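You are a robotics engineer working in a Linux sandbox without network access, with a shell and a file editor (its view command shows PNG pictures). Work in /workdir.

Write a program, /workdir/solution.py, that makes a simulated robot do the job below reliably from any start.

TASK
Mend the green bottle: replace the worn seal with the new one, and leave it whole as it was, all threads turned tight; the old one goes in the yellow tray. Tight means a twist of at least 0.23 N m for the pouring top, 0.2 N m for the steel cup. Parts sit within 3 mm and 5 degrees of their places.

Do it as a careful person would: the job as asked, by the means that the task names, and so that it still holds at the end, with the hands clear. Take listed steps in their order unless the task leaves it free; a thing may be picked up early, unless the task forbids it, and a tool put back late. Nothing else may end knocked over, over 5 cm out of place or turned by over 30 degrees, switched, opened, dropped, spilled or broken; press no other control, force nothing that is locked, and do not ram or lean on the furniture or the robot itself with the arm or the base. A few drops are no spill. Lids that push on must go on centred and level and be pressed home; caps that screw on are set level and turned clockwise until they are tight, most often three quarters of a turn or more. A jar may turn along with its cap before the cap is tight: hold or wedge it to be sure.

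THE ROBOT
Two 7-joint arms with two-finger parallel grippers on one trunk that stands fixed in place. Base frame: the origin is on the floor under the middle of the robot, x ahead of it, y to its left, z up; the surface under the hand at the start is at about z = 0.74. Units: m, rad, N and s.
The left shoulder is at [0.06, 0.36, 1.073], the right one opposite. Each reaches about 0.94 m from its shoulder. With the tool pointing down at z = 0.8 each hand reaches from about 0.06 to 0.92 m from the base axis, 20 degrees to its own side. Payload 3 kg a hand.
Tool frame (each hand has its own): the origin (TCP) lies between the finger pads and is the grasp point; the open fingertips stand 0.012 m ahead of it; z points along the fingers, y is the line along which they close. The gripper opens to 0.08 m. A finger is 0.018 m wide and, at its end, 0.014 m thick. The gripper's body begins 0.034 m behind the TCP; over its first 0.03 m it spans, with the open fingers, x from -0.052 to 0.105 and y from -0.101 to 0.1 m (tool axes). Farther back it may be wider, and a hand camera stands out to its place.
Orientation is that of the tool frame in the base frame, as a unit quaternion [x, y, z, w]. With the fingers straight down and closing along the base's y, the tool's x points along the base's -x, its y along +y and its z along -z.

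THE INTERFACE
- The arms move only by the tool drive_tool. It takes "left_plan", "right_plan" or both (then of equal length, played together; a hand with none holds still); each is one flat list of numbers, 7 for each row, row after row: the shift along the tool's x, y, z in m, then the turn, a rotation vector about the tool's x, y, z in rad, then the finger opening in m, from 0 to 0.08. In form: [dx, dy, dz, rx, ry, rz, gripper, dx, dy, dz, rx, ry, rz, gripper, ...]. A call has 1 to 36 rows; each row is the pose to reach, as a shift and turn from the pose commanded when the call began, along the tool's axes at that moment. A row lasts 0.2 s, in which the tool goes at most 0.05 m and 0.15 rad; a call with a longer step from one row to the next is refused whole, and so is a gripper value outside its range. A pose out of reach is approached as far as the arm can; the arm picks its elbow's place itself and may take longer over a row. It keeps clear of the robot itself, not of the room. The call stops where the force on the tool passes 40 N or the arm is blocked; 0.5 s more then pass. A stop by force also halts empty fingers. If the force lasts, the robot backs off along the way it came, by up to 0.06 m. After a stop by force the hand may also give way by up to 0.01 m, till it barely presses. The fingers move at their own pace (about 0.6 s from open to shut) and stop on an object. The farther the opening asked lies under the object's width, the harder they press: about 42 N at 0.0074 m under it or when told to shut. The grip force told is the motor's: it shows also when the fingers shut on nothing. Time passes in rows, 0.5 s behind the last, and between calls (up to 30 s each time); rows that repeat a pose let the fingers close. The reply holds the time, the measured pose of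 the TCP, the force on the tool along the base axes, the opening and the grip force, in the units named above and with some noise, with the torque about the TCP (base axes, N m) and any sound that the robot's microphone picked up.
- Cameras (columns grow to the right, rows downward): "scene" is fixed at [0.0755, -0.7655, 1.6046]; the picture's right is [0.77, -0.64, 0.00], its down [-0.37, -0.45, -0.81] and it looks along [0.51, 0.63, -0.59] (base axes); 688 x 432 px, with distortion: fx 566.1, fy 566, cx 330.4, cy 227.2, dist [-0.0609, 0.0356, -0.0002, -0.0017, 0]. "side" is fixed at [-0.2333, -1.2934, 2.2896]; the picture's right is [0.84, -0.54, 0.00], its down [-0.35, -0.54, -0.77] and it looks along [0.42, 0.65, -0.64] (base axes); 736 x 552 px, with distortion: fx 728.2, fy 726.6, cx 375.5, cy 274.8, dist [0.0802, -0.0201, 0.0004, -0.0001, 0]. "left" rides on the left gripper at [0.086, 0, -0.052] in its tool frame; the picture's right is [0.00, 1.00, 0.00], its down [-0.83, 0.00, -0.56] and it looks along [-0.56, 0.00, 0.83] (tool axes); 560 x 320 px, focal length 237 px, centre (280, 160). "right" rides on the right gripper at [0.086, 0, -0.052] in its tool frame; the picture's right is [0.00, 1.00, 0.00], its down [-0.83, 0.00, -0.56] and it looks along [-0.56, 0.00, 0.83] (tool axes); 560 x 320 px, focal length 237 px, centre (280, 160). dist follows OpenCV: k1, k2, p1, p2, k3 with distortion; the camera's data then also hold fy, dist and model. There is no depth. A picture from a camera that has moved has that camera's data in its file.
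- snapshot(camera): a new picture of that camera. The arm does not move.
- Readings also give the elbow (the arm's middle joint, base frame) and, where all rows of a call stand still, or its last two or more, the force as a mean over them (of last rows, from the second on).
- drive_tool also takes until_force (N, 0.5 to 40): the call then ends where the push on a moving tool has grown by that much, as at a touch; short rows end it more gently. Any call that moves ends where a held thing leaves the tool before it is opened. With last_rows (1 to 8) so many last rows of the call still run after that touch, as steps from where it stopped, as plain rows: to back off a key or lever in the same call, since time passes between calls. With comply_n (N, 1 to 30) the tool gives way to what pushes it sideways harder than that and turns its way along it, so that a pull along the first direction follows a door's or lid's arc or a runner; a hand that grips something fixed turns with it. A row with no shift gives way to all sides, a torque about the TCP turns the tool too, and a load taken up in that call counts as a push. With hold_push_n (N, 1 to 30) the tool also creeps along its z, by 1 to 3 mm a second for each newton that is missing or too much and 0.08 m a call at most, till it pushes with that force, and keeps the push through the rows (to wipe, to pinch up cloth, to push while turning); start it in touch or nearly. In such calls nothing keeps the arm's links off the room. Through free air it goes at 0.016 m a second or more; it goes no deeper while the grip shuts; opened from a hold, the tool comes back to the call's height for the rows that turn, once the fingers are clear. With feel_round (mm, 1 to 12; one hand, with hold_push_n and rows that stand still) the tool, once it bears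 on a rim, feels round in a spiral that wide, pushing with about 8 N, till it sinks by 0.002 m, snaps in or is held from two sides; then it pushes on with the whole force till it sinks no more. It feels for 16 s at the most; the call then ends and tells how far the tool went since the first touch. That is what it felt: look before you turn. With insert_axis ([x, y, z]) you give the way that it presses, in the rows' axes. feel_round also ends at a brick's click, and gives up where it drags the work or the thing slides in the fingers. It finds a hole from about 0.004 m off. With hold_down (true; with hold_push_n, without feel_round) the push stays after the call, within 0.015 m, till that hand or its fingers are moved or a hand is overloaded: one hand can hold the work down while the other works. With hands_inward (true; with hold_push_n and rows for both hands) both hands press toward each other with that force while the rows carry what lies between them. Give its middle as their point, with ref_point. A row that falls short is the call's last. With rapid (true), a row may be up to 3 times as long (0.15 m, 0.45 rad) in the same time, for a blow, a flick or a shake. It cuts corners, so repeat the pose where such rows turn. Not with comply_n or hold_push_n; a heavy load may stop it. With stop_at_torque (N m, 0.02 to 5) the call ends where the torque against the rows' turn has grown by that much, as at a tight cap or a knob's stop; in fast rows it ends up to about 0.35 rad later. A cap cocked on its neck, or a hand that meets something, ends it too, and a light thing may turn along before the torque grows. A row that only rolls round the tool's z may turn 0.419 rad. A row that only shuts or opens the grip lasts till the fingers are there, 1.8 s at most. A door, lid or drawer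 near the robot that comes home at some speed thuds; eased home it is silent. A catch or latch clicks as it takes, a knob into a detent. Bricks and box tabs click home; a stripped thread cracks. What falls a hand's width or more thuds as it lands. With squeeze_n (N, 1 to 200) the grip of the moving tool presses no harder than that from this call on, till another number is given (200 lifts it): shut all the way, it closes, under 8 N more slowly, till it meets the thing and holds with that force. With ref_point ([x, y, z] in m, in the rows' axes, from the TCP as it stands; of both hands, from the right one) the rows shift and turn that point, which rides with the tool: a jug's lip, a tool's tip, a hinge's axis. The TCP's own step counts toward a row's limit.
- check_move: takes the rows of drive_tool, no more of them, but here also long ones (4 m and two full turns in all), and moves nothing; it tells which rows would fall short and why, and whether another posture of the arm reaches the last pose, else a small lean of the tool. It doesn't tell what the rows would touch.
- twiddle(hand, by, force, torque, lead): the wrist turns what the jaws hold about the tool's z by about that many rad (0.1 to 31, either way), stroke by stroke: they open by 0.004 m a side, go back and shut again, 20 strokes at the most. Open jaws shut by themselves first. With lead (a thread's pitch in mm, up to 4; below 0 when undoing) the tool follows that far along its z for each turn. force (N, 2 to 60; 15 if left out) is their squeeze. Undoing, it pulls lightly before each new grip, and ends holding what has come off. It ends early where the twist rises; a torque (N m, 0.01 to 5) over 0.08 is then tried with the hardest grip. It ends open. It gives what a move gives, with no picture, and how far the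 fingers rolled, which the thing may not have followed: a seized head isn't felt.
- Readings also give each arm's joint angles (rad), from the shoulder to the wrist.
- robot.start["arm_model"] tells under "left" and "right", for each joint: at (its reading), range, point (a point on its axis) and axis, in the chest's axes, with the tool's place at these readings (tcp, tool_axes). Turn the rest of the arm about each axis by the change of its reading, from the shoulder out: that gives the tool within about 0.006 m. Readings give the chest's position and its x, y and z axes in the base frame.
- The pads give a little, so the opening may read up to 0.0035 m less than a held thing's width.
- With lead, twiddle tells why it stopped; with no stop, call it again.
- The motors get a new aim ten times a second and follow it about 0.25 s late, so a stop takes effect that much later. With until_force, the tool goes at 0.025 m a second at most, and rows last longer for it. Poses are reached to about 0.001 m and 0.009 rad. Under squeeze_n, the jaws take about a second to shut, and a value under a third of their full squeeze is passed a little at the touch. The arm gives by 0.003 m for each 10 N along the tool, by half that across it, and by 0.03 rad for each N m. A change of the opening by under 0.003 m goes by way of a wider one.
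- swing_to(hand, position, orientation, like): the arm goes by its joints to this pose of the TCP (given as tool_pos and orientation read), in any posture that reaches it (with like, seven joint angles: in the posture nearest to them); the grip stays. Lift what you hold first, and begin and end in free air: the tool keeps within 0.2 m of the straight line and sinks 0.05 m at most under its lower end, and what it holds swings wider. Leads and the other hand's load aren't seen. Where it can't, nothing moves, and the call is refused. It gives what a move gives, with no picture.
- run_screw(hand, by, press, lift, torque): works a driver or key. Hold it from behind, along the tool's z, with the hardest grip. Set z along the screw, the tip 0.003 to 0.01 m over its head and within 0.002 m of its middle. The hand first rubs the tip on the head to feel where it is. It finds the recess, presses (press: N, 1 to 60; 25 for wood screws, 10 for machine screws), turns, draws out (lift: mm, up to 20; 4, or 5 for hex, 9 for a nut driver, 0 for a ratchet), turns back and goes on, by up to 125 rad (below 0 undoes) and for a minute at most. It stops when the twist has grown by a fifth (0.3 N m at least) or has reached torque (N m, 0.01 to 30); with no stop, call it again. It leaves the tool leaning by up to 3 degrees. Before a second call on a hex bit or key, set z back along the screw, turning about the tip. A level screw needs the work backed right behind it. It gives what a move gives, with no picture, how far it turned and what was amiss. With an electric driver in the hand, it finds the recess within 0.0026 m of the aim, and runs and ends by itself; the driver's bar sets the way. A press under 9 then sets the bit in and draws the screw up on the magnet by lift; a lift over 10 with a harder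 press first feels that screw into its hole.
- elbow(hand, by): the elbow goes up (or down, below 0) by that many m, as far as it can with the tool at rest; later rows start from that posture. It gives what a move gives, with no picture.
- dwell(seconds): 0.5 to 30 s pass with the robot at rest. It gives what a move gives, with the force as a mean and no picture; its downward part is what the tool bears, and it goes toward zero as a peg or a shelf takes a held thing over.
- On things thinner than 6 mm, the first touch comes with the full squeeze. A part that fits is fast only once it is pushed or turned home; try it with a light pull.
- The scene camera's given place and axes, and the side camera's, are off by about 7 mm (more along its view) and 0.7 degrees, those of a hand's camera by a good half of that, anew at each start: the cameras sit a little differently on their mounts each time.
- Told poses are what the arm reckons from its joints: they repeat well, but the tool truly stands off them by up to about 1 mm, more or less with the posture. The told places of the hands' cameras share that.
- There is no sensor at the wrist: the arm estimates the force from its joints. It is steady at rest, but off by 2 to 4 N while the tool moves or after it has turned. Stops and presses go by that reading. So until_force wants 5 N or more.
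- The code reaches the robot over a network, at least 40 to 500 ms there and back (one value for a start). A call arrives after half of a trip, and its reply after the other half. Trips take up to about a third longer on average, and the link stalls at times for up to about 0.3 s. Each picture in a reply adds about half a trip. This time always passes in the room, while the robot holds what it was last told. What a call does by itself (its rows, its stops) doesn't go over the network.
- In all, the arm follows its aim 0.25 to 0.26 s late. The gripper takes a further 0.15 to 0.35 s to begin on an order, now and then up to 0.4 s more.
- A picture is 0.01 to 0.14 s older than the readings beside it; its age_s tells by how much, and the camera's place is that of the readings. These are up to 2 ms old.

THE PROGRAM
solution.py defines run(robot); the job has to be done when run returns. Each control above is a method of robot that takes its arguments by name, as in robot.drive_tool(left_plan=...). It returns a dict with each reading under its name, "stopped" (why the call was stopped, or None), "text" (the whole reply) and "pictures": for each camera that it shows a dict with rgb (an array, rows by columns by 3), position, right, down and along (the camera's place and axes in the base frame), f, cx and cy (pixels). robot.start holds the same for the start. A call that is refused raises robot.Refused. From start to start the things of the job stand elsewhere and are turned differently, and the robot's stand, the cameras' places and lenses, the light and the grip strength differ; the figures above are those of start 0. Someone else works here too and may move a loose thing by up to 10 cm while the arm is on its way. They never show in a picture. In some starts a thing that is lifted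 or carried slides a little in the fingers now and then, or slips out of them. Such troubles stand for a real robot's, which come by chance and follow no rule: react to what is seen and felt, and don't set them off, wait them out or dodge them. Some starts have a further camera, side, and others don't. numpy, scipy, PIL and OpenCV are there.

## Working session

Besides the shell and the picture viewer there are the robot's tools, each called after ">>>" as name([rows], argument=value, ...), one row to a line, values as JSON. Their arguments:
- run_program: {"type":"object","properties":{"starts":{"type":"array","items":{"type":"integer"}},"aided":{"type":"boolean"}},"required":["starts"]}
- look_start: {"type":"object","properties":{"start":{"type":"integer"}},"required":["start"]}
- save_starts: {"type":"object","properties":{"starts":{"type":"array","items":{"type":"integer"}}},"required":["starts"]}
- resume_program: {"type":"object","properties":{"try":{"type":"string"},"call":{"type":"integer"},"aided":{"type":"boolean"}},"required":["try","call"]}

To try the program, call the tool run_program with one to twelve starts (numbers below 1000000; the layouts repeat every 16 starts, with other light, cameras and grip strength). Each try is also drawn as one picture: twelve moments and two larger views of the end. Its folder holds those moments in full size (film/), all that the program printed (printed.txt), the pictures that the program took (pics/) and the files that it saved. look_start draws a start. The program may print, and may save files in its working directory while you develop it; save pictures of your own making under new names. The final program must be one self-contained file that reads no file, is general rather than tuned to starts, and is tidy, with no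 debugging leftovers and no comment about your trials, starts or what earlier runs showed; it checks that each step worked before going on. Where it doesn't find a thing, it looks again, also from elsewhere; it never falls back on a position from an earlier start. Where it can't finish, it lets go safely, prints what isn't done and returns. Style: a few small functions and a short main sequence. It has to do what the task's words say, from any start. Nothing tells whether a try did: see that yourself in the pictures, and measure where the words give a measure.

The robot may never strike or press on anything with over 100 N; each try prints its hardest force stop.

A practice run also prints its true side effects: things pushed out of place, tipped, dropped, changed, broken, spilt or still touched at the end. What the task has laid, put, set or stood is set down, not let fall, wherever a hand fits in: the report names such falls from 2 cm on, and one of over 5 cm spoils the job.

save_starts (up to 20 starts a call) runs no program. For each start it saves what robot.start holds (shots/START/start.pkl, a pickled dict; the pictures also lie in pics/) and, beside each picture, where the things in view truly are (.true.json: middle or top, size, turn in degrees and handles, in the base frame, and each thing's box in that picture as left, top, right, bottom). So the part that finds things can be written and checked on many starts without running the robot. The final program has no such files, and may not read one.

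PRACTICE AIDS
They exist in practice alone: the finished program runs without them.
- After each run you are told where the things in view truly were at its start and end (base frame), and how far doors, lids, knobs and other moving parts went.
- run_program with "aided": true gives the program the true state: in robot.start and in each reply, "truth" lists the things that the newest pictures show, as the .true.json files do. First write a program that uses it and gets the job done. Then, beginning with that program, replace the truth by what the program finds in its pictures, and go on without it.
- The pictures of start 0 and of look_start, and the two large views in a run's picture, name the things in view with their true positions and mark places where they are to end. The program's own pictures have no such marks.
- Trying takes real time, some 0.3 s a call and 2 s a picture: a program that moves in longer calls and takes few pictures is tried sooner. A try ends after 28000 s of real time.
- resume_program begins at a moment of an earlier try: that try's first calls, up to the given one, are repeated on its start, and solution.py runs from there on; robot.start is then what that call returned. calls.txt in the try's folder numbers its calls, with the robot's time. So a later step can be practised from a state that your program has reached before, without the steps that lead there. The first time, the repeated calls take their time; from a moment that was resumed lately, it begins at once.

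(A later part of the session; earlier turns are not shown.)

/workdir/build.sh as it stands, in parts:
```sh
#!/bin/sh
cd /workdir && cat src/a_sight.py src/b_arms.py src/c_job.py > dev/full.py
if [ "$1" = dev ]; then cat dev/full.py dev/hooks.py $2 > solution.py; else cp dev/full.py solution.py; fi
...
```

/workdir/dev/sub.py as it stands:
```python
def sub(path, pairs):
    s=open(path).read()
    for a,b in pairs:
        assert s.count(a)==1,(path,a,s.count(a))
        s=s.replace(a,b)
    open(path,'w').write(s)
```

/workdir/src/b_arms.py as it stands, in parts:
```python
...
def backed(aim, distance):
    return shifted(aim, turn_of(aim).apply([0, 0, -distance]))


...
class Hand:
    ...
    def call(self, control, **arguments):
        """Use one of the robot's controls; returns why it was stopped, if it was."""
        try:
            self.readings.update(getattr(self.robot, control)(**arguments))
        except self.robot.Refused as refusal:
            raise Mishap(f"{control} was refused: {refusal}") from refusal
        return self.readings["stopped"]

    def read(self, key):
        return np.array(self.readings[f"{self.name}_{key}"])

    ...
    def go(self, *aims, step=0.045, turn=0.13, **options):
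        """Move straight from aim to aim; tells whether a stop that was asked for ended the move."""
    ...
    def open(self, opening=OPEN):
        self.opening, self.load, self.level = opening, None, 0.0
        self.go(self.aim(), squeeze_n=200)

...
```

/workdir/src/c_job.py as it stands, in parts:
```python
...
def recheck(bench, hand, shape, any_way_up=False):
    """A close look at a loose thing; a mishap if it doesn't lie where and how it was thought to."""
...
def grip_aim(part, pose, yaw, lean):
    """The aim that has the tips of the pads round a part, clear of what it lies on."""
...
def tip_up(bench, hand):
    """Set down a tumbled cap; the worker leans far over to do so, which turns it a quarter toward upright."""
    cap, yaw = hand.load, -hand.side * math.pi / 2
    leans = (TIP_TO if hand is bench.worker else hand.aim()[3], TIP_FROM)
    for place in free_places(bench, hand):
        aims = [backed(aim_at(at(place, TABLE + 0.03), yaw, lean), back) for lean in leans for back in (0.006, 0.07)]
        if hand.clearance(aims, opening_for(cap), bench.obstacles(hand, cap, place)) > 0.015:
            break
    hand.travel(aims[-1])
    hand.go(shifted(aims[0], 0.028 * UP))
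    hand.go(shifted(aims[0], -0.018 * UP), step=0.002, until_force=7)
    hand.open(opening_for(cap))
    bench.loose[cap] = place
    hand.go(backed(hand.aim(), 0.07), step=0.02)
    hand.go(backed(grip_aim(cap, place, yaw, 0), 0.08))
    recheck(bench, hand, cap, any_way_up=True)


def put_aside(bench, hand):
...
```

```bash
cd /workdir && python - <<'E'
exec(open('/workdir/dev/sub.py').read())
sub('src/c_job.py',[("""    hand.go(backed(grip_aim(cap, place, yaw, 0), 0.08))
    recheck(bench, hand, cap, any_way_up=True)
""","""    hand.go(backed(grip_aim(cap, place, yaw, 0), 0.08))
    hand.call("elbow", hand=hand.name, by=0.3)  # so deep a lean leaves the elbow swung out to the side
    recheck(bench, hand, cap, any_way_up=True)
""")])
E
grep -n "def call" -A22 src/b_arms.py; ./build.sh; tail -40 solution.py
```

```text
59:    def call(self, control, **arguments):
60-        """Use one of the robot's controls; returns why it was stopped, if it was."""
61-        try:
62-            self.readings.update(getattr(self.robot, control)(**arguments))
63-        except self.robot.Refused as refusal:
64-            raise Mishap(f"{control} was refused: {refusal}") from refusal
65-        return self.readings["stopped"]
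66-
67-    def read(self, key):
68-        return np.array(self.readings[f"{self.name}_{key}"])
69-
70-    def aim(self):
71-        """Where the hand is; its yaw is counted on from the last one, through half turns too."""
72-        pitch, roll, yaw = Rotation.from_quat(self.read("orientation")).as_euler("yxz")
73-        self.yaw += math.remainder(yaw - self.yaw, math.tau)
74-        return np.array([*self.read("tool_pos"), math.remainder(math.pi - pitch, math.tau), roll, self.yaw])
75-
76-    def go(self, *aims, step=0.045, turn=0.13, **options):
77-        """Move straight from aim to aim; tells whether a stop that was asked for ended the move."""
78-        rows = [self.aim()]
79-        for aim in aims:
80-            change = aim - rows[-1]
81-            count = math.ceil(max(np.linalg.norm(change[:3]) / step, np.linalg.norm(change[3:]) / turn, 1))
1131 dev/full.py
                bench.lose(part)
            hand.open(max(hand.opening, min(hand.read("grip_width") + 0.012, OPEN)))
            hand.go(raised(hand.aim()), step=0.02)


def persist(bench, step, *parts):
    """Do a step, starting it afresh after each mishap; tells whether it got done."""
    for bench.mishaps in range(30):
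        try:
            if bench.mishaps:
                free_hands(bench)
            step(bench, *parts)
            return True
        except Mishap as mishap:
            print(f"Trying again: {mishap}.")
    return False


STEPS = (
    ("find the things", survey),
    ("lay the new seal ready", lay_aside, NEW_SEAL),
    ("take off the steel cup", lay_aside, CUP),
    ("take off the pouring top", lay_aside, TOP),
    ("put the worn seal in the tray", discard, WORN_SEAL),
    ("fit the new seal", put_on, NEW_SEAL),
    ("screw on the pouring top", put_on, TOP),
    ("screw on the steel cup", put_on, CUP),
)


def run(robot):
    bench = Bench(robot)
    for number, (_, *step) in enumerate(STEPS):
        if not persist(bench, *step):
            print("Not done:", "; ".join(name for name, *_ in STEPS[number:]))
            persist(bench, free_hands)
            break
    else:
        print("The bottle is mended.")
    persist(bench, stand_clear)
```

>>> run_program(starts=[140,141,142,143,144,145,146,147,148,149,150,151])

```text
start 140: the program ran to its end; ended at 497 s after 320 calls; force stops 0; side effects: none; picture: runs/037_start140/film.png
truly, at the start (base frame, m): vacuum bottle middle [0.735, 0.092, 0.808], turned -163.0 degrees; new seal middle [0.702, -0.164, 0.751], turned 79.0 degrees; steel cup middle [0.735, 0.092, 0.881], turned -163.0 degrees; scrap tray top [0.766, 0.234, 0.744], turned -88.0 degrees; seal card middle [0.74, -0.174, 0.743], turned -61.0 degrees; yellow tray middle [0.766, 0.234, 0.751], turned -88.0 degrees
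truly, at the end (base frame, m): vacuum bottle middle [0.731, 0.092, 0.808], turned -164.0 degrees; new seal middle [0.732, 0.092, 0.86], turned 33.0 degrees; steel cup middle [0.731, 0.092, 0.881], turned -113.0 degrees; worn seal middle [0.764, 0.235, 0.749], turned -86.0 degrees; scrap tray top [0.766, 0.234, 0.744], turned -88.0 degrees; seal card middle [0.742, -0.174, 0.743], turned -61.0 degrees; yellow tray middle [0.766, 0.234, 0.751], turned -88.0 degrees; leaflet middle [0.99, 0.042, 0.873], turned -95.0 degrees
The pouring top bears a twist of 0.57 N m.
The steel cup bears a twist of 0.54 N m.
The bottle is mended.

start 141: the program ran to its end; ended at 574 s after 360 calls; force stops 0; side effects: none; picture: runs/037_start141/film.png
truly, at the start (base frame, m): vacuum bottle middle [0.706, 0.011, 0.808], turned -30.0 degrees; new seal middle [0.749, -0.117, 0.745], turned 86.0 degrees; steel cup middle [0.706, 0.011, 0.881], turned -30.0 degrees; scrap tray top [0.626, 0.137, 0.744], turned -81.0 degrees; seal card middle [0.632, -0.259, 0.743], turned -95.0 degrees; yellow tray middle [0.626, 0.137, 0.751], turned -81.0 degrees
truly, at the end (base frame, m): vacuum bottle middle [0.706, 0.01, 0.808], turned -33.0 degrees; new seal middle [0.705, 0.009, 0.86], turned 158.0 degrees; steel cup middle [0.706, 0.01, 0.881], turned 97.0 degrees; worn seal middle [0.626, 0.137, 0.749], turned 53.0 degrees; scrap tray top [0.626, 0.136, 0.744], turned -81.0 degrees; leaflet middle [0.899, -0.149, 0.873], turned -90.0 degrees; yellow tray middle [0.626, 0.136, 0.751], turned -81.0 degrees; seal card middle [0.632, -0.259, 0.743], turned -95.0 degrees; red baby t-shirt middle [0.723, 0.417, 0.76], its own corners (two of the hem, then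 the upper outer ends) [[0.679, 0.438, 0.741], [0.711, 0.434, 0.742], [0.661, 0.447, 0.743], [0.754, 0.363, 0.741]], the middle of its top edge [0.731, 0.486, 0.742], 28% lying open
Trying again: the left hand was stopped: stopped in row 14 (left hand): the held thing left the tool; the commanded pose is now the measured one.
Trying again: the steel cup isn't on the bottle.
Trying again: the steel cup lies another way up.
The pouring top bears a twist of 0.48 N m.
The steel cup bears a twist of 0.61 N m.
The bottle is mended.

start 142: the program ran to its end; ended at 553 s after 343 calls; force stops 0; side effects: none; picture: runs/037_start142/film.png
truly, at the start (base frame, m): vacuum bottle middle [0.751, -0.073, 0.808], turned -109.0 degrees; new seal middle [0.686, -0.234, 0.75], turned -24.0 degrees; steel cup middle [0.751, -0.073, 0.881], turned -109.0 degrees; scrap tray top [0.775, 0.1, 0.744], turned 14.0 degrees; seal card middle [0.736, -0.229, 0.743], turned -97.0 degrees; yellow baby t-shirt middle [0.823, -0.48, 0.763], its own corners (two of the hem, then the upper outer ends) [[0.879, -0.528, 0.775], [0.727, -0.53, 0.742], [0.809, -0.384, 0.741], [0.898, -0.511, 0.767]], the middle of its top edge [0.889, -0.525, 0.742], 25% lying open
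truly, at the end (base frame, m): vacuum bottle middle [0.75, -0.073, 0.808], turned -109.0 degrees; new seal middle [0.75, -0.073, 0.86], turned -62.0 degrees; steel cup middle [0.75, -0.073, 0.881], turned -45.0 degrees; worn seal middle [0.775, 0.101, 0.749], turned -28.0 degrees; scrap tray top [0.775, 0.1, 0.744], turned 14.0 degrees; seal card middle [0.736, -0.229, 0.743], turned -97.0 degrees; yellow tray middle [0.775, 0.1, 0.751], turned 14.0 degrees; leaflet middle [0.99, -0.002, 0.873], turned -91.0 degrees; yellow baby t-shirt middle [0.823, -0.48, 0.763], its own corners (two of the hem, then the upper outer ends) [[0.879, -0.528, 0.775], [0.727, -0.53, 0.742], [0.809, -0.384, 0.741], [0.898, -0.511, 0.767]], the middle of its top edge [0.889, -0.525, 0.742], 25% lying open
Trying again: the new seal lies 0.057 m from where it was.
The pouring top bears a twist of 0.51 N m.
The steel cup bears a twist of 0.60 N m.
The bottle is mended.

start 143: the program ran to its end; ended at 653 s after 342 calls; force stops 0; side effects: none; picture: runs/037_start143/film.png
truly, at the start (base frame, m): vacuum bottle middle [0.747, -0.025, 0.808], turned -45.0 degrees; new seal middle [0.767, -0.285, 0.745], turned -96.0 degrees; steel cup middle [0.747, -0.025, 0.881], turned -45.0 degrees; scrap tray top [0.6, -0.041, 0.744], turned -7.0 degrees; seal card middle [0.639, -0.275, 0.743], turned -88.0 degrees; yellow tray middle [0.6, -0.041, 0.751], turned -7.0 degrees; red baby t-shirt middle [0.723, 0.417, 0.76], its own corners (two of the hem, then the upper outer ends) [[0.679, 0.438, 0.741], [0.711, 0.434, 0.742], [0.661, 0.447, 0.743], [0.754, 0.363, 0.741]], the middle of its top edge [0.731, 0.486, 0.742], 28% lying open; yellow baby t-shirt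 middle [0.723, -0.53, 0.763], its own corners (two of the hem, then the upper outer ends) [[0.779, -0.578, 0.775], [0.627, -0.58, 0.742], [0.709, -0.434, 0.741], [0.798, -0.561, 0.767]], the middle of its top edge [0.789, -0.575, 0.742], 25% lying open
truly, at the end (base frame, m): vacuum bottle middle [0.749, -0.028, 0.808], turned -53.0 degrees; new seal middle [0.749, -0.028, 0.86], turned -135.0 degrees; steel cup middle [0.749, -0.028, 0.881], turned 1.0 degrees; worn seal middle [0.601, -0.041, 0.749], turned -59.0 degrees; scrap tray top [0.6, -0.041, 0.744], turned -7.0 degrees; leaflet middle [0.916, -0.024, 0.873], turned -91.0 degrees; yellow tray middle [0.6, -0.041, 0.751], turned -7.0 degrees; seal card middle [0.639, -0.275, 0.743], turned -88.0 degrees; red baby t-shirt middle [0.723, 0.417, 0.76], its own corners (two of the hem, then the upper outer ends) [[0.679, 0.438, 0.741], [0.711, 0.434, 0.742], [0.661, 0.447, 0.743], [0.754, 0.363, 0.741]], the middle of its top edge [0.731, 0.486, 0.742], 28% lying open
The pouring top bears a twist of 0.44 N m.
The steel cup bears a twist of 0.47 N m.
The bottle is mended.

start 144: the program ran to its end; ended at 540 s after 321 calls; force stops 0; side effects: none; picture: runs/037_start144/film.png
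truly, at the start (base frame, m): vacuum bottle middle [0.599, 0.134, 0.808], turned -84.0 degrees; new seal middle [0.695, -0.121, 0.75], turned -10.0 degrees; steel cup middle [0.599, 0.134, 0.881], turned -84.0 degrees; scrap tray top [0.724, 0.285, 0.744], turned -94.0 degrees; seal card middle [0.643, -0.109, 0.743], turned -79.0 degrees; yellow tray middle [0.724, 0.285, 0.751], turned -94.0 degrees
truly, at the end (base frame, m): vacuum bottle middle [0.596, 0.134, 0.808], turned -88.0 degrees; new seal middle [0.596, 0.134, 0.86], turned -70.0 degrees; steel cup middle [0.596, 0.134, 0.881], turned -35.0 degrees; worn seal middle [0.724, 0.285, 0.749], turned -29.0 degrees; scrap tray top [0.725, 0.284, 0.744], turned -94.0 degrees; seal card middle [0.643, -0.109, 0.743], turned -79.0 degrees; yellow tray middle [0.725, 0.284, 0.751], turned -94.0 degrees; leaflet middle [0.897, -0.023, 0.873], turned -86.0 degrees; red baby t-shirt middle [0.723, 0.567, 0.76], its own corners (two of the hem, then the upper outer ends) [[0.679, 0.588, 0.741], [0.711, 0.585, 0.742], [0.661, 0.598, 0.743], [0.753, 0.513, 0.741]], the middle of its top edge [0.73, 0.636, 0.742], 28% lying open
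The pouring top bears a twist of 0.46 N m.
The steel cup bears a twist of 0.50 N m.
The bottle is mended.

start 145: the program ran to its end; ended at 488 s after 320 calls; force stops 0; side effects: none; picture: runs/037_start145/film.png
truly, at the start (base frame, m): vacuum bottle middle [0.563, -0.156, 0.808], turned -46.0 degrees; new seal middle [0.75, -0.247, 0.745], turned -149.0 degrees; steel cup middle [0.563, -0.156, 0.881], turned -46.0 degrees; scrap tray top [0.644, -0.007, 0.744], turned -146.0 degrees; yellow tray middle [0.644, -0.007, 0.751], turned -146.0 degrees; seal card middle [0.635, -0.299, 0.743], turned -83.0 degrees; red baby t-shirt middle [0.723, 0.367, 0.76], its own corners (two of the hem, then the upper outer ends) [[0.679, 0.388, 0.741], [0.711, 0.385, 0.742], [0.661, 0.398, 0.743], [0.754, 0.313, 0.741]], the middle of its top edge [0.73, 0.436, 0.742], 28% lying open
truly, at the end (base frame, m): vacuum bottle middle [0.565, -0.158, 0.808], turned -42.0 degrees; new seal middle [0.564, -0.158, 0.86], turned -158.0 degrees; steel cup middle [0.565, -0.158, 0.881], turned 7.0 degrees; worn seal middle [0.645, -0.007, 0.749], turned 55.0 degrees; scrap tray top [0.644, -0.007, 0.744], turned -146.0 degrees; seal card middle [0.635, -0.299, 0.743], turned -83.0 degrees; yellow tray middle [0.644, -0.007, 0.751], turned -146.0 degrees; leaflet middle [0.915, -0.12, 0.873], turned -90.0 degrees
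The pouring top bears a twist of 0.60 N m.
The steel cup bears a twist of 0.59 N m.
The bottle is mended.

start 146: the program ran to its end; ended at 501 s after 321 calls; force stops 0; side effects: none; picture: runs/037_start146/film.png
truly, at the start (base frame, m): vacuum bottle middle [0.717, 0.1, 0.808], turned -154.0 degrees; new seal middle [0.841, 0.011, 0.745], turned 128.0 degrees; steel cup middle [0.717, 0.1, 0.881], turned -154.0 degrees; scrap tray top [0.813, 0.246, 0.744], turned -79.0 degrees; seal card middle [0.727, -0.122, 0.743], turned -104.0 degrees; yellow tray middle [0.813, 0.246, 0.751], turned -79.0 degrees
truly, at the end (base frame, m): vacuum bottle middle [0.714, 0.1, 0.808], turned -155.0 degrees; new seal middle [0.714, 0.099, 0.86], turned -17.0 degrees; steel cup middle [0.714, 0.1, 0.881], turned -103.0 degrees; worn seal middle [0.812, 0.246, 0.749], turned -75.0 degrees; scrap tray top [0.813, 0.246, 0.744], turned -79.0 degrees; seal card middle [0.727, -0.122, 0.743], turned -104.0 degrees; yellow tray middle [0.813, 0.246, 0.751], turned -79.0 degrees; leaflet middle [1.007, 0.083, 0.873], turned -90.0 degrees
The pouring top bears a twist of 0.47 N m.
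The steel cup bears a twist of 0.50 N m.
The bottle is mended.

start 147: the program ran to its end; ended at 674 s after 405 calls; force stops 0; side effects: none; picture: runs/037_start147/film.png
truly, at the start (base frame, m): vacuum bottle middle [0.677, -0.126, 0.808], turned -80.0 degrees; new seal middle [0.695, -0.391, 0.745], turned -71.0 degrees; steel cup middle [0.677, -0.126, 0.881], turned -80.0 degrees; scrap tray top [0.685, 0.09, 0.744], turned -87.0 degrees; seal card middle [0.716, -0.275, 0.743], turned -74.0 degrees; yellow tray middle [0.685, 0.09, 0.751], turned -87.0 degrees; yellow baby t-shirt middle [0.773, -0.579, 0.763], its own corners (two of the hem, then the upper outer ends) [[0.829, -0.628, 0.775], [0.677, -0.63, 0.742], [0.759, -0.484, 0.741], [0.848, -0.611, 0.767]], the middle of its top edge [0.84, -0.625, 0.742], 25% lying open; leaflet middle [0.913, -0.017, 0.873], turned -95.0 degrees
truly, at the end (base frame, m): vacuum bottle middle [0.675, -0.124, 0.808], turned -86.0 degrees; new seal middle [0.675, -0.125, 0.86], turned -57.0 degrees; steel cup middle [0.675, -0.124, 0.881], turned 42.0 degrees; worn seal middle [0.683, 0.091, 0.749], turned 8.0 degrees; scrap tray top [0.685, 0.09, 0.744], turned -87.0 degrees; seal card middle [0.716, -0.275, 0.743], turned -74.0 degrees; leaflet middle [0.913, -0.017, 0.873], turned -95.0 degrees; yellow tray middle [0.685, 0.09, 0.751], turned -87.0 degrees
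Trying again: the steel cup isn't where it was.
Trying again: the steel cup lies another way up.
The pouring top bears a twist of 0.52 N m.
The steel cup bears a twist of 0.48 N m.
The bottle is mended.

start 148: the program ran to its end; ended at 585 s after 320 calls; force stops 0; side effects: none; picture: runs/037_start148/film.png
truly, at the start (base frame, m): vacuum bottle middle [0.565, -0.084, 0.808], turned -72.0 degrees; new seal middle [0.684, -0.124, 0.745], turned -178.0 degrees; steel cup middle [0.565, -0.084, 0.881], turned -72.0 degrees; scrap tray top [0.698, -0.014, 0.744], turned -177.0 degrees; red baby t-shirt middle [0.723, 0.417, 0.76], its own corners (two of the hem, then the upper outer ends) [[0.679, 0.438, 0.741], [0.711, 0.434, 0.742], [0.661, 0.447, 0.743], [0.754, 0.363, 0.741]], the middle of its top edge [0.731, 0.486, 0.742], 28% lying open; yellow tray middle [0.698, -0.014, 0.751], turned -177.0 degrees; yellow baby t-shirt middle [0.723, -0.53, 0.763], its own corners (two of the hem, then the upper outer ends) [[0.779, -0.578, 0.775], [0.627, -0.58, 0.742], [0.709, -0.434, 0.741], [0.798, -0.561, 0.767]], the middle of its top edge [0.789, -0.575, 0.742], 25% lying open; seal card middle [0.691, -0.23, 0.743], turned -93.0 degrees
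truly, at the end (base frame, m): vacuum bottle middle [0.564, -0.082, 0.808], turned -79.0 degrees; new seal middle [0.564, -0.081, 0.86], turned 59.0 degrees; steel cup middle [0.564, -0.082, 0.881], turned -8.0 degrees; worn seal middle [0.696, -0.013, 0.749], turned -27.0 degrees; scrap tray top [0.699, -0.014, 0.744], turned -177.0 degrees; seal card middle [0.691, -0.23, 0.743], turned -93.0 degrees; yellow tray middle [0.699, -0.014, 0.751], turned -177.0 degrees; leaflet middle [0.907, -0.105, 0.873], turned -92.0 degrees
The pouring top bears a twist of 0.44 N m.
The steel cup bears a twist of 0.47 N m.
The bottle is mended.

start 149: the program ran to its end; ended at 534 s after 348 calls; force stops 0; side effects: none; picture: runs/037_start149/film.png
truly, at the start (base frame, m): vacuum bottle middle [0.648, -0.043, 0.808], turned -64.0 degrees; new seal middle [0.715, -0.311, 0.745], turned 12.0 degrees; steel cup middle [0.648, -0.043, 0.881], turned -64.0 degrees; scrap tray top [0.671, 0.165, 0.744], turned -67.0 degrees; seal card middle [0.637, -0.166, 0.743], turned -97.0 degrees; yellow tray middle [0.671, 0.165, 0.751], turned -67.0 degrees; yellow baby t-shirt middle [0.723, -0.479, 0.763], its own corners (two of the hem, then the upper outer ends) [[0.779, -0.528, 0.775], [0.627, -0.53, 0.742], [0.709, -0.384, 0.741], [0.798, -0.511, 0.767]], the middle of its top edge [0.79, -0.525, 0.742], 25% lying open
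truly, at the end (base frame, m): vacuum bottle middle [0.648, -0.042, 0.808], turned -60.0 degrees; new seal middle [0.649, -0.042, 0.86], turned 102.0 degrees; steel cup middle [0.648, -0.042, 0.881], turned -14.0 degrees; worn seal middle [0.669, 0.166, 0.749], turned 43.0 degrees; scrap tray top [0.672, 0.165, 0.744], turned -67.0 degrees; seal card middle [0.637, -0.166, 0.743], turned -97.0 degrees; leaflet middle [0.887, 0.013, 0.873], turned -88.0 degrees; yellow tray middle [0.672, 0.165, 0.751], turned -67.0 degrees; yellow baby t-shirt middle [0.723, -0.479, 0.763], its own corners (two of the hem, then the upper outer ends) [[0.779, -0.528, 0.775], [0.627, -0.53, 0.742], [0.709, -0.384, 0.741], [0.798, -0.511, 0.767]], the middle of its top edge [0.79, -0.525, 0.742], 25% lying open; red baby t-shirt middle [0.723, 0.467, 0.76], its own corners (two of the hem, then the upper outer ends) [[0.679, 0.488, 0.741], [0.711, 0.485, 0.742], [0.661, 0.498, 0.743], [0.754, 0.413, 0.741]], the middle of its top edge [0.73, 0.536, 0.742], 28% lying open
Trying again: the new seal lies 0.060 m from where it was.
Trying again: the left hand was stopped: stopped in row 1 (left hand): the held thing left the tool; the commanded pose is now the measured one.
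The pouring top bears a twist of 0.51 N m.
The steel cup bears a twist of 0.68 N m.
The bottle is mended.

start 150: the program ran to its end; ended at 546 s after 326 calls; force stops 0; side effects: none; picture: runs/037_start150/film.png
truly, at the start (base frame, m): vacuum bottle middle [0.754, -0.048, 0.808], turned -107.0 degrees; new seal middle [0.822, -0.195, 0.745], turned -106.0 degrees; steel cup middle [0.754, -0.048, 0.881], turned -107.0 degrees; scrap tray top [0.756, 0.123, 0.744], turned -93.0 degrees
truly, at the end (base frame, m): vacuum bottle middle [0.753, -0.047, 0.808], turned -106.0 degrees; new seal middle [0.753, -0.047, 0.86], turned -41.0 degrees; steel cup middle [0.753, -0.047, 0.881], turned -56.0 degrees; worn seal middle [0.755, 0.122, 0.749], turned -27.0 degrees; scrap tray top [0.756, 0.123, 0.744], turned -93.0 degrees; seal card middle [0.786, -0.283, 0.743], turned -99.0 degrees; leaflet middle [0.973, -0.029, 0.873], turned -89.0 degrees; yellow tray middle [0.756, 0.123, 0.751], turned -93.0 degrees
The pouring top bears a twist of 0.59 N m.
The steel cup bears a twist of 0.64 N m.
The bottle is mended.

start 151: the program ran to its end; ended at 525 s after 336 calls; force stops 0; side effects: none; picture: runs/037_start151/film.png
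truly, at the start (base frame, m): vacuum bottle middle [0.741, 0.053, 0.808], turned -50.0 degrees; new seal middle [0.583, -0.045, 0.745], turned -92.0 degrees; steel cup middle [0.741, 0.053, 0.881], turned -50.0 degrees; scrap tray top [0.662, 0.213, 0.744], turned -84.0 degrees; yellow tray middle [0.662, 0.213, 0.751], turned -84.0 degrees; seal card middle [0.67, -0.161, 0.743], turned -116.0 degrees
truly, at the end (base frame, m): vacuum bottle middle [0.738, 0.051, 0.808], turned -54.0 degrees; new seal middle [0.738, 0.051, 0.86], turned -66.0 degrees; steel cup middle [0.738, 0.051, 0.881], turned -1.0 degrees; worn seal middle [0.66, 0.213, 0.749], turned 22.0 degrees; scrap tray top [0.663, 0.213, 0.744], turned -84.0 degrees; leaflet middle [0.909, 0.06, 0.873], turned -86.0 degrees; seal card middle [0.67, -0.161, 0.743], turned -116.0 degrees; yellow tray middle [0.663, 0.213, 0.751], turned -84.0 degrees; red baby t-shirt middle [0.723, 0.517, 0.76], its own corners (two of the hem, then the upper outer ends) [[0.679, 0.538, 0.741], [0.711, 0.534, 0.742], [0.661, 0.547, 0.743], [0.754, 0.463, 0.741]], the middle of its top edge [0.731, 0.586, 0.742], 28% lying open
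Trying again: the new seal lies 0.068 m from where it was.
The pouring top bears a twist of 0.57 N m.
The steel cup bears a twist of 0.72 N m.
The bottle is mended.
```

View /workdir/runs/037_start141/film.png

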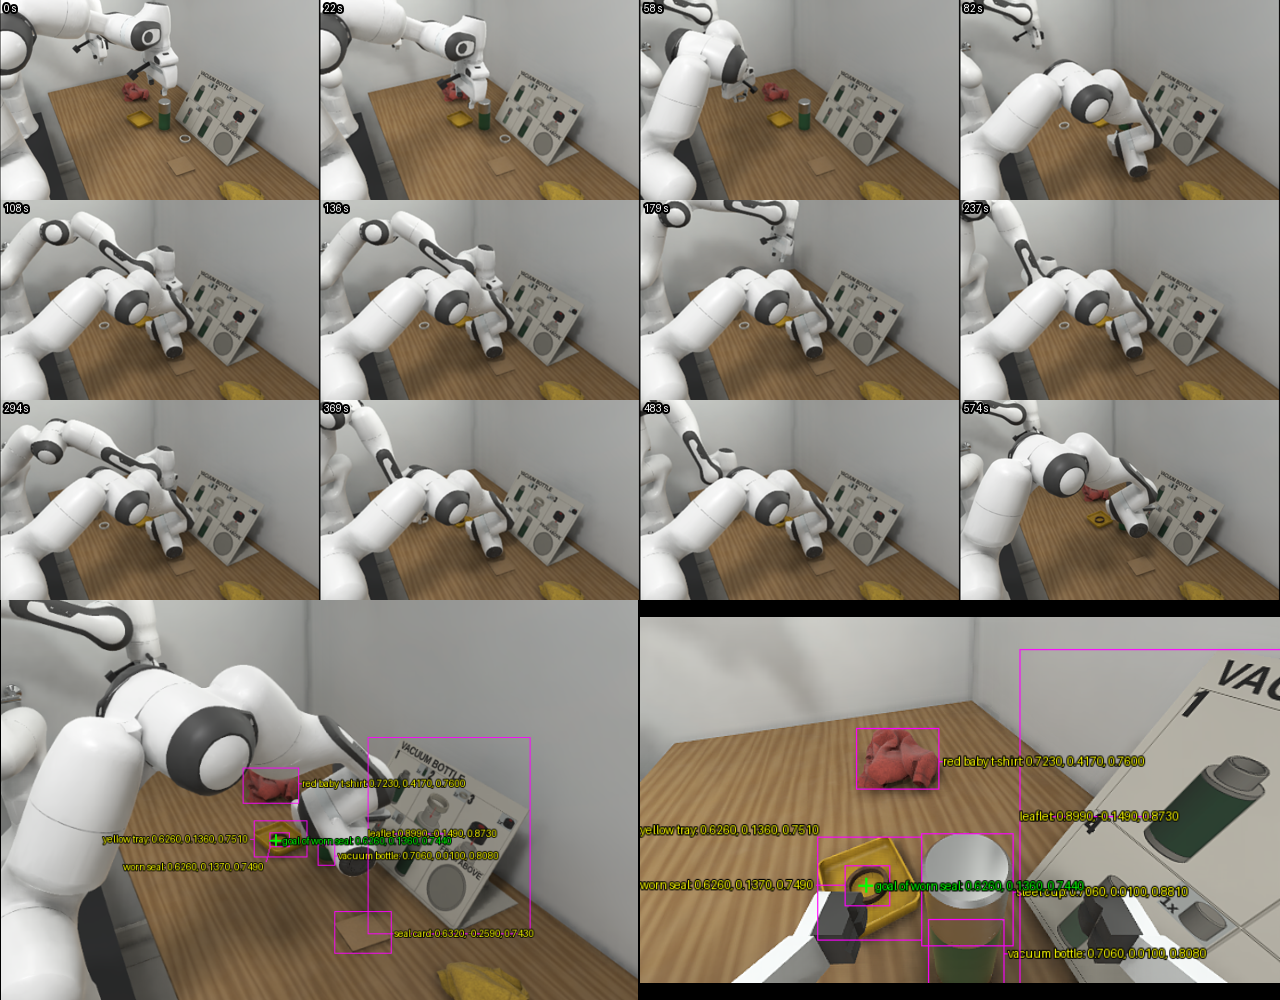

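View /workdir/runs/037_start147/film.png

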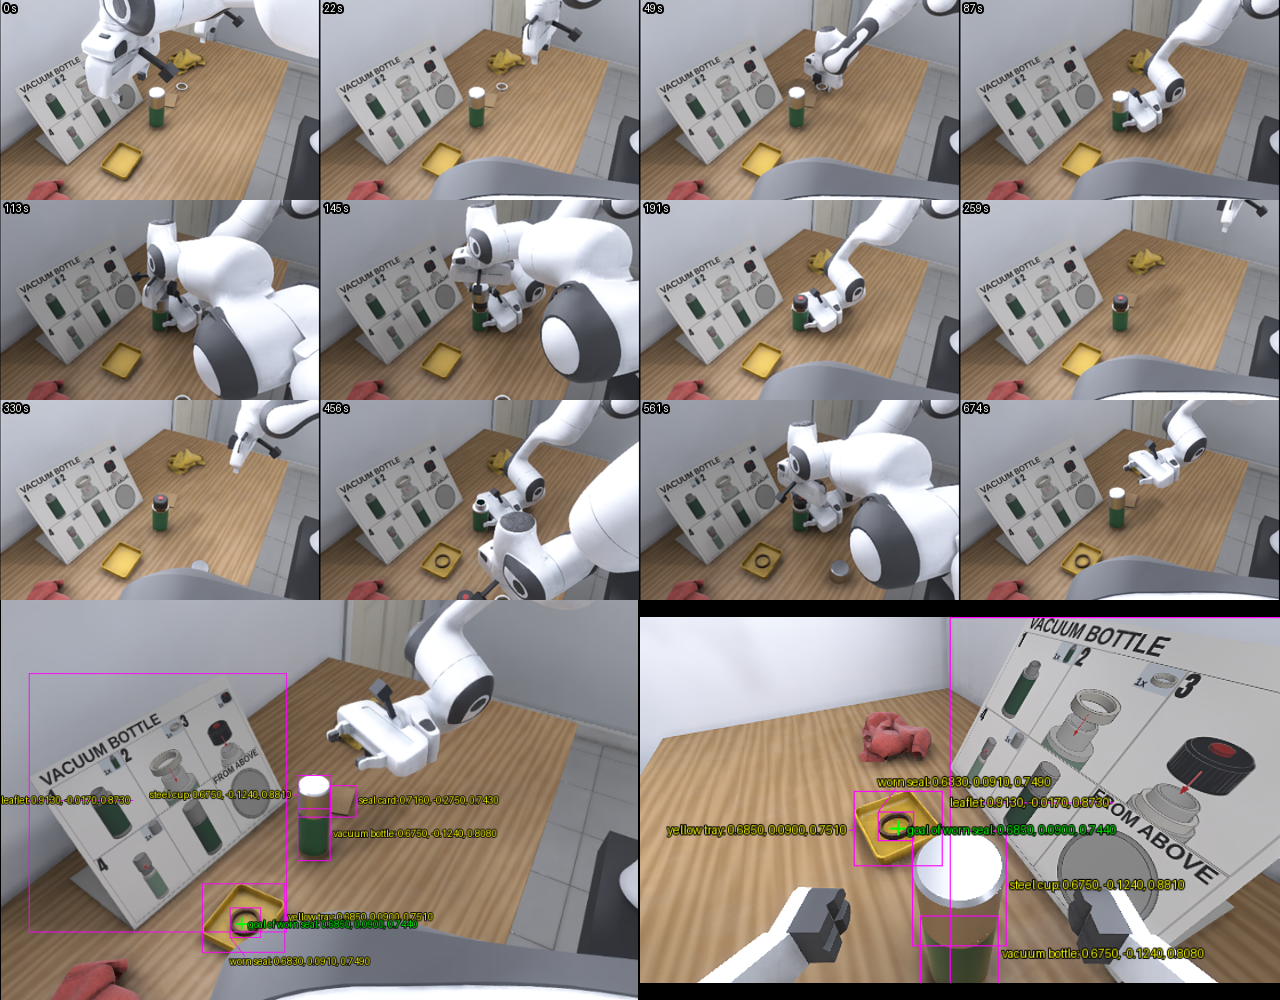

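View /workdir/runs/037_start149/film.png

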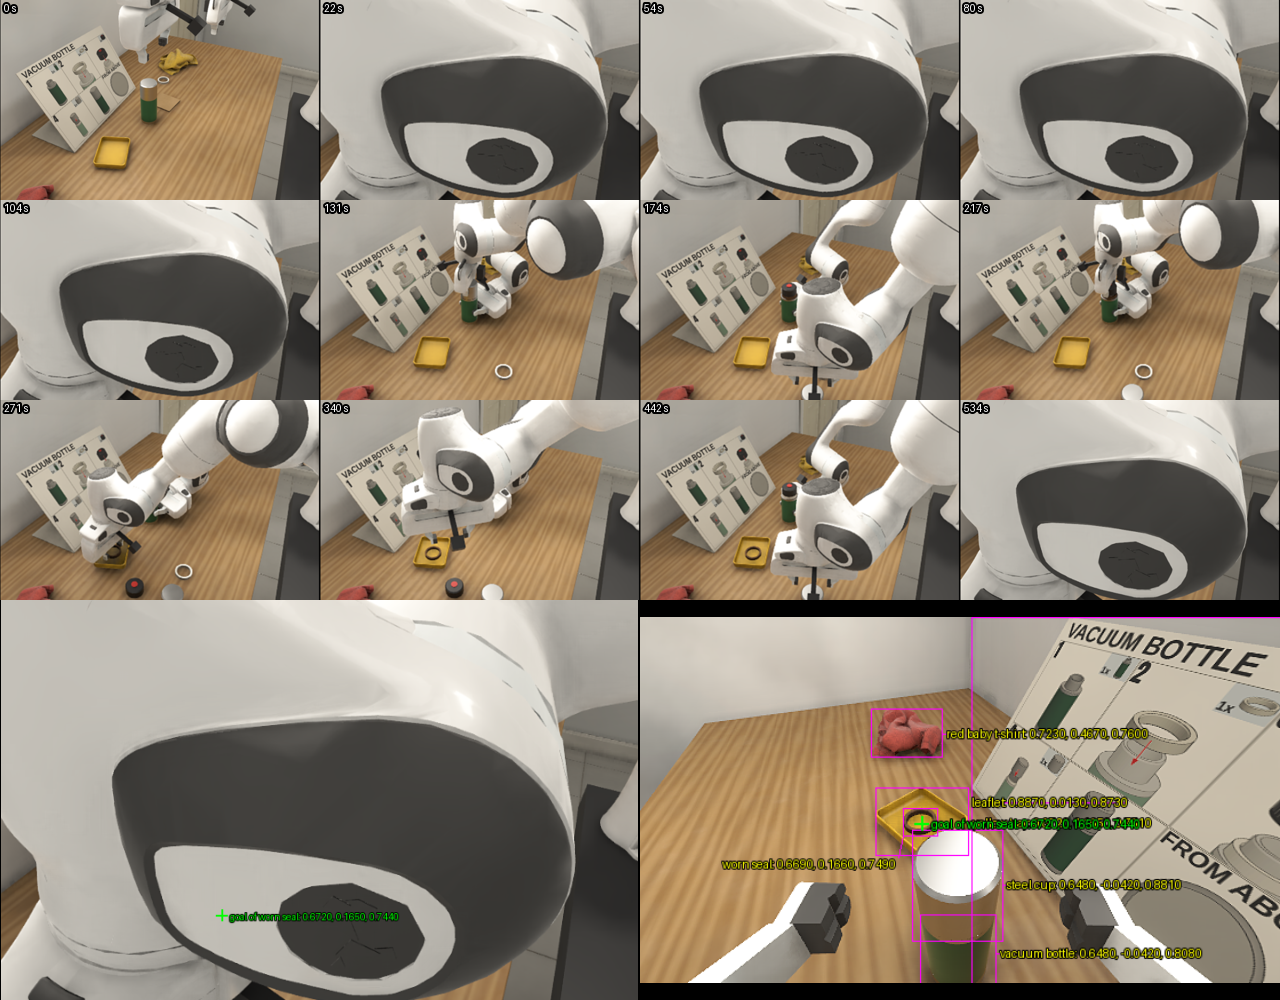

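```bash
cd /workdir && mkdir -p dev/src_037 && cp src/*.py dev/src_037/ && cp solution.py dev/solution_037.py && ls runs/037_start141 && for s in 141 147 149; do echo == $s; cat runs/037_start$s/printed.txt | cut -c1-250; done; cat dev/lg.sh dev/ev.sh
```

```text
calls.txt
film
film.png
pics
printed.txt
solution.py
== 141
Trying again: the left hand was stopped: stopped in row 14 (left hand): the held thing left the tool; the commanded pose is now the measured one.
Trying again: the steel cup isn't on the bottle.
Trying again: the steel cup lies another way up.
The pouring top bears a twist of 0.48 N m.
The steel cup bears a twist of 0.61 N m.
The bottle is mended.
== 147
Trying again: the steel cup isn't where it was.
Trying again: the steel cup lies another way up.
The pouring top bears a twist of 0.52 N m.
The steel cup bears a twist of 0.48 N m.
The bottle is mended.
== 149
Trying again: the new seal lies 0.060 m from where it was.
Trying again: the left hand was stopped: stopped in row 1 (left hand): the held thing left the tool; the commanded pose is now the measured one.
The pouring top bears a twist of 0.51 N m.
The steel cup bears a twist of 0.68 N m.
The bottle is mended.
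#!/bin/sh
# condensed log
(cat $1/log.txt 2>/dev/null || cat $1/printed.txt) | grep -v "hardest press" | sed -e "s/the commanded pose.*']/']/; s/the commanded pose.*\"\]/]/; s/stopped in row/row/; s/the force on the tool changed by as much as was asked/FORCE/; s/the torque grew by the amount asked/TORQUE/; s/  */ /g" | cut -c1-190
#!/bin/sh
# unusual events
for d in "$@"; do echo "== $d"; (cat $d/log.txt 2>/dev/null || cat $d/printed.txt) | grep "DROP\|Trying\|leant\|left the tool\|since the first touch\|Not done\|bears\|thud\|sound\|crack\|Traceback\|Error" | sed 's/  */ /g' | cut -c1-170 | uniq; done
```

```bash
cd /workdir && cmp solution.py runs/037_start141/solution.py && echo same; head -5 runs/037_start141/calls.txt | cut -c1-300; for s in 140 141 142 143 144 145 146 147 148 149 150 151; do echo == $s; grep -n -i "left the tool\|thud\|crack\|sound\|blocked" runs/037_start$s/calls.txt | cut -c1-220; done
```

```text
same
1 2.6 s drive_tool
2 3.4 s drive_tool
3 5.0 s drive_tool
4 6.0 s dwell
5 6.1 s snapshot
== 140
== 141
== 142
== 143
== 144
== 145
== 146
== 147
== 148
== 149
== 150
== 151
```

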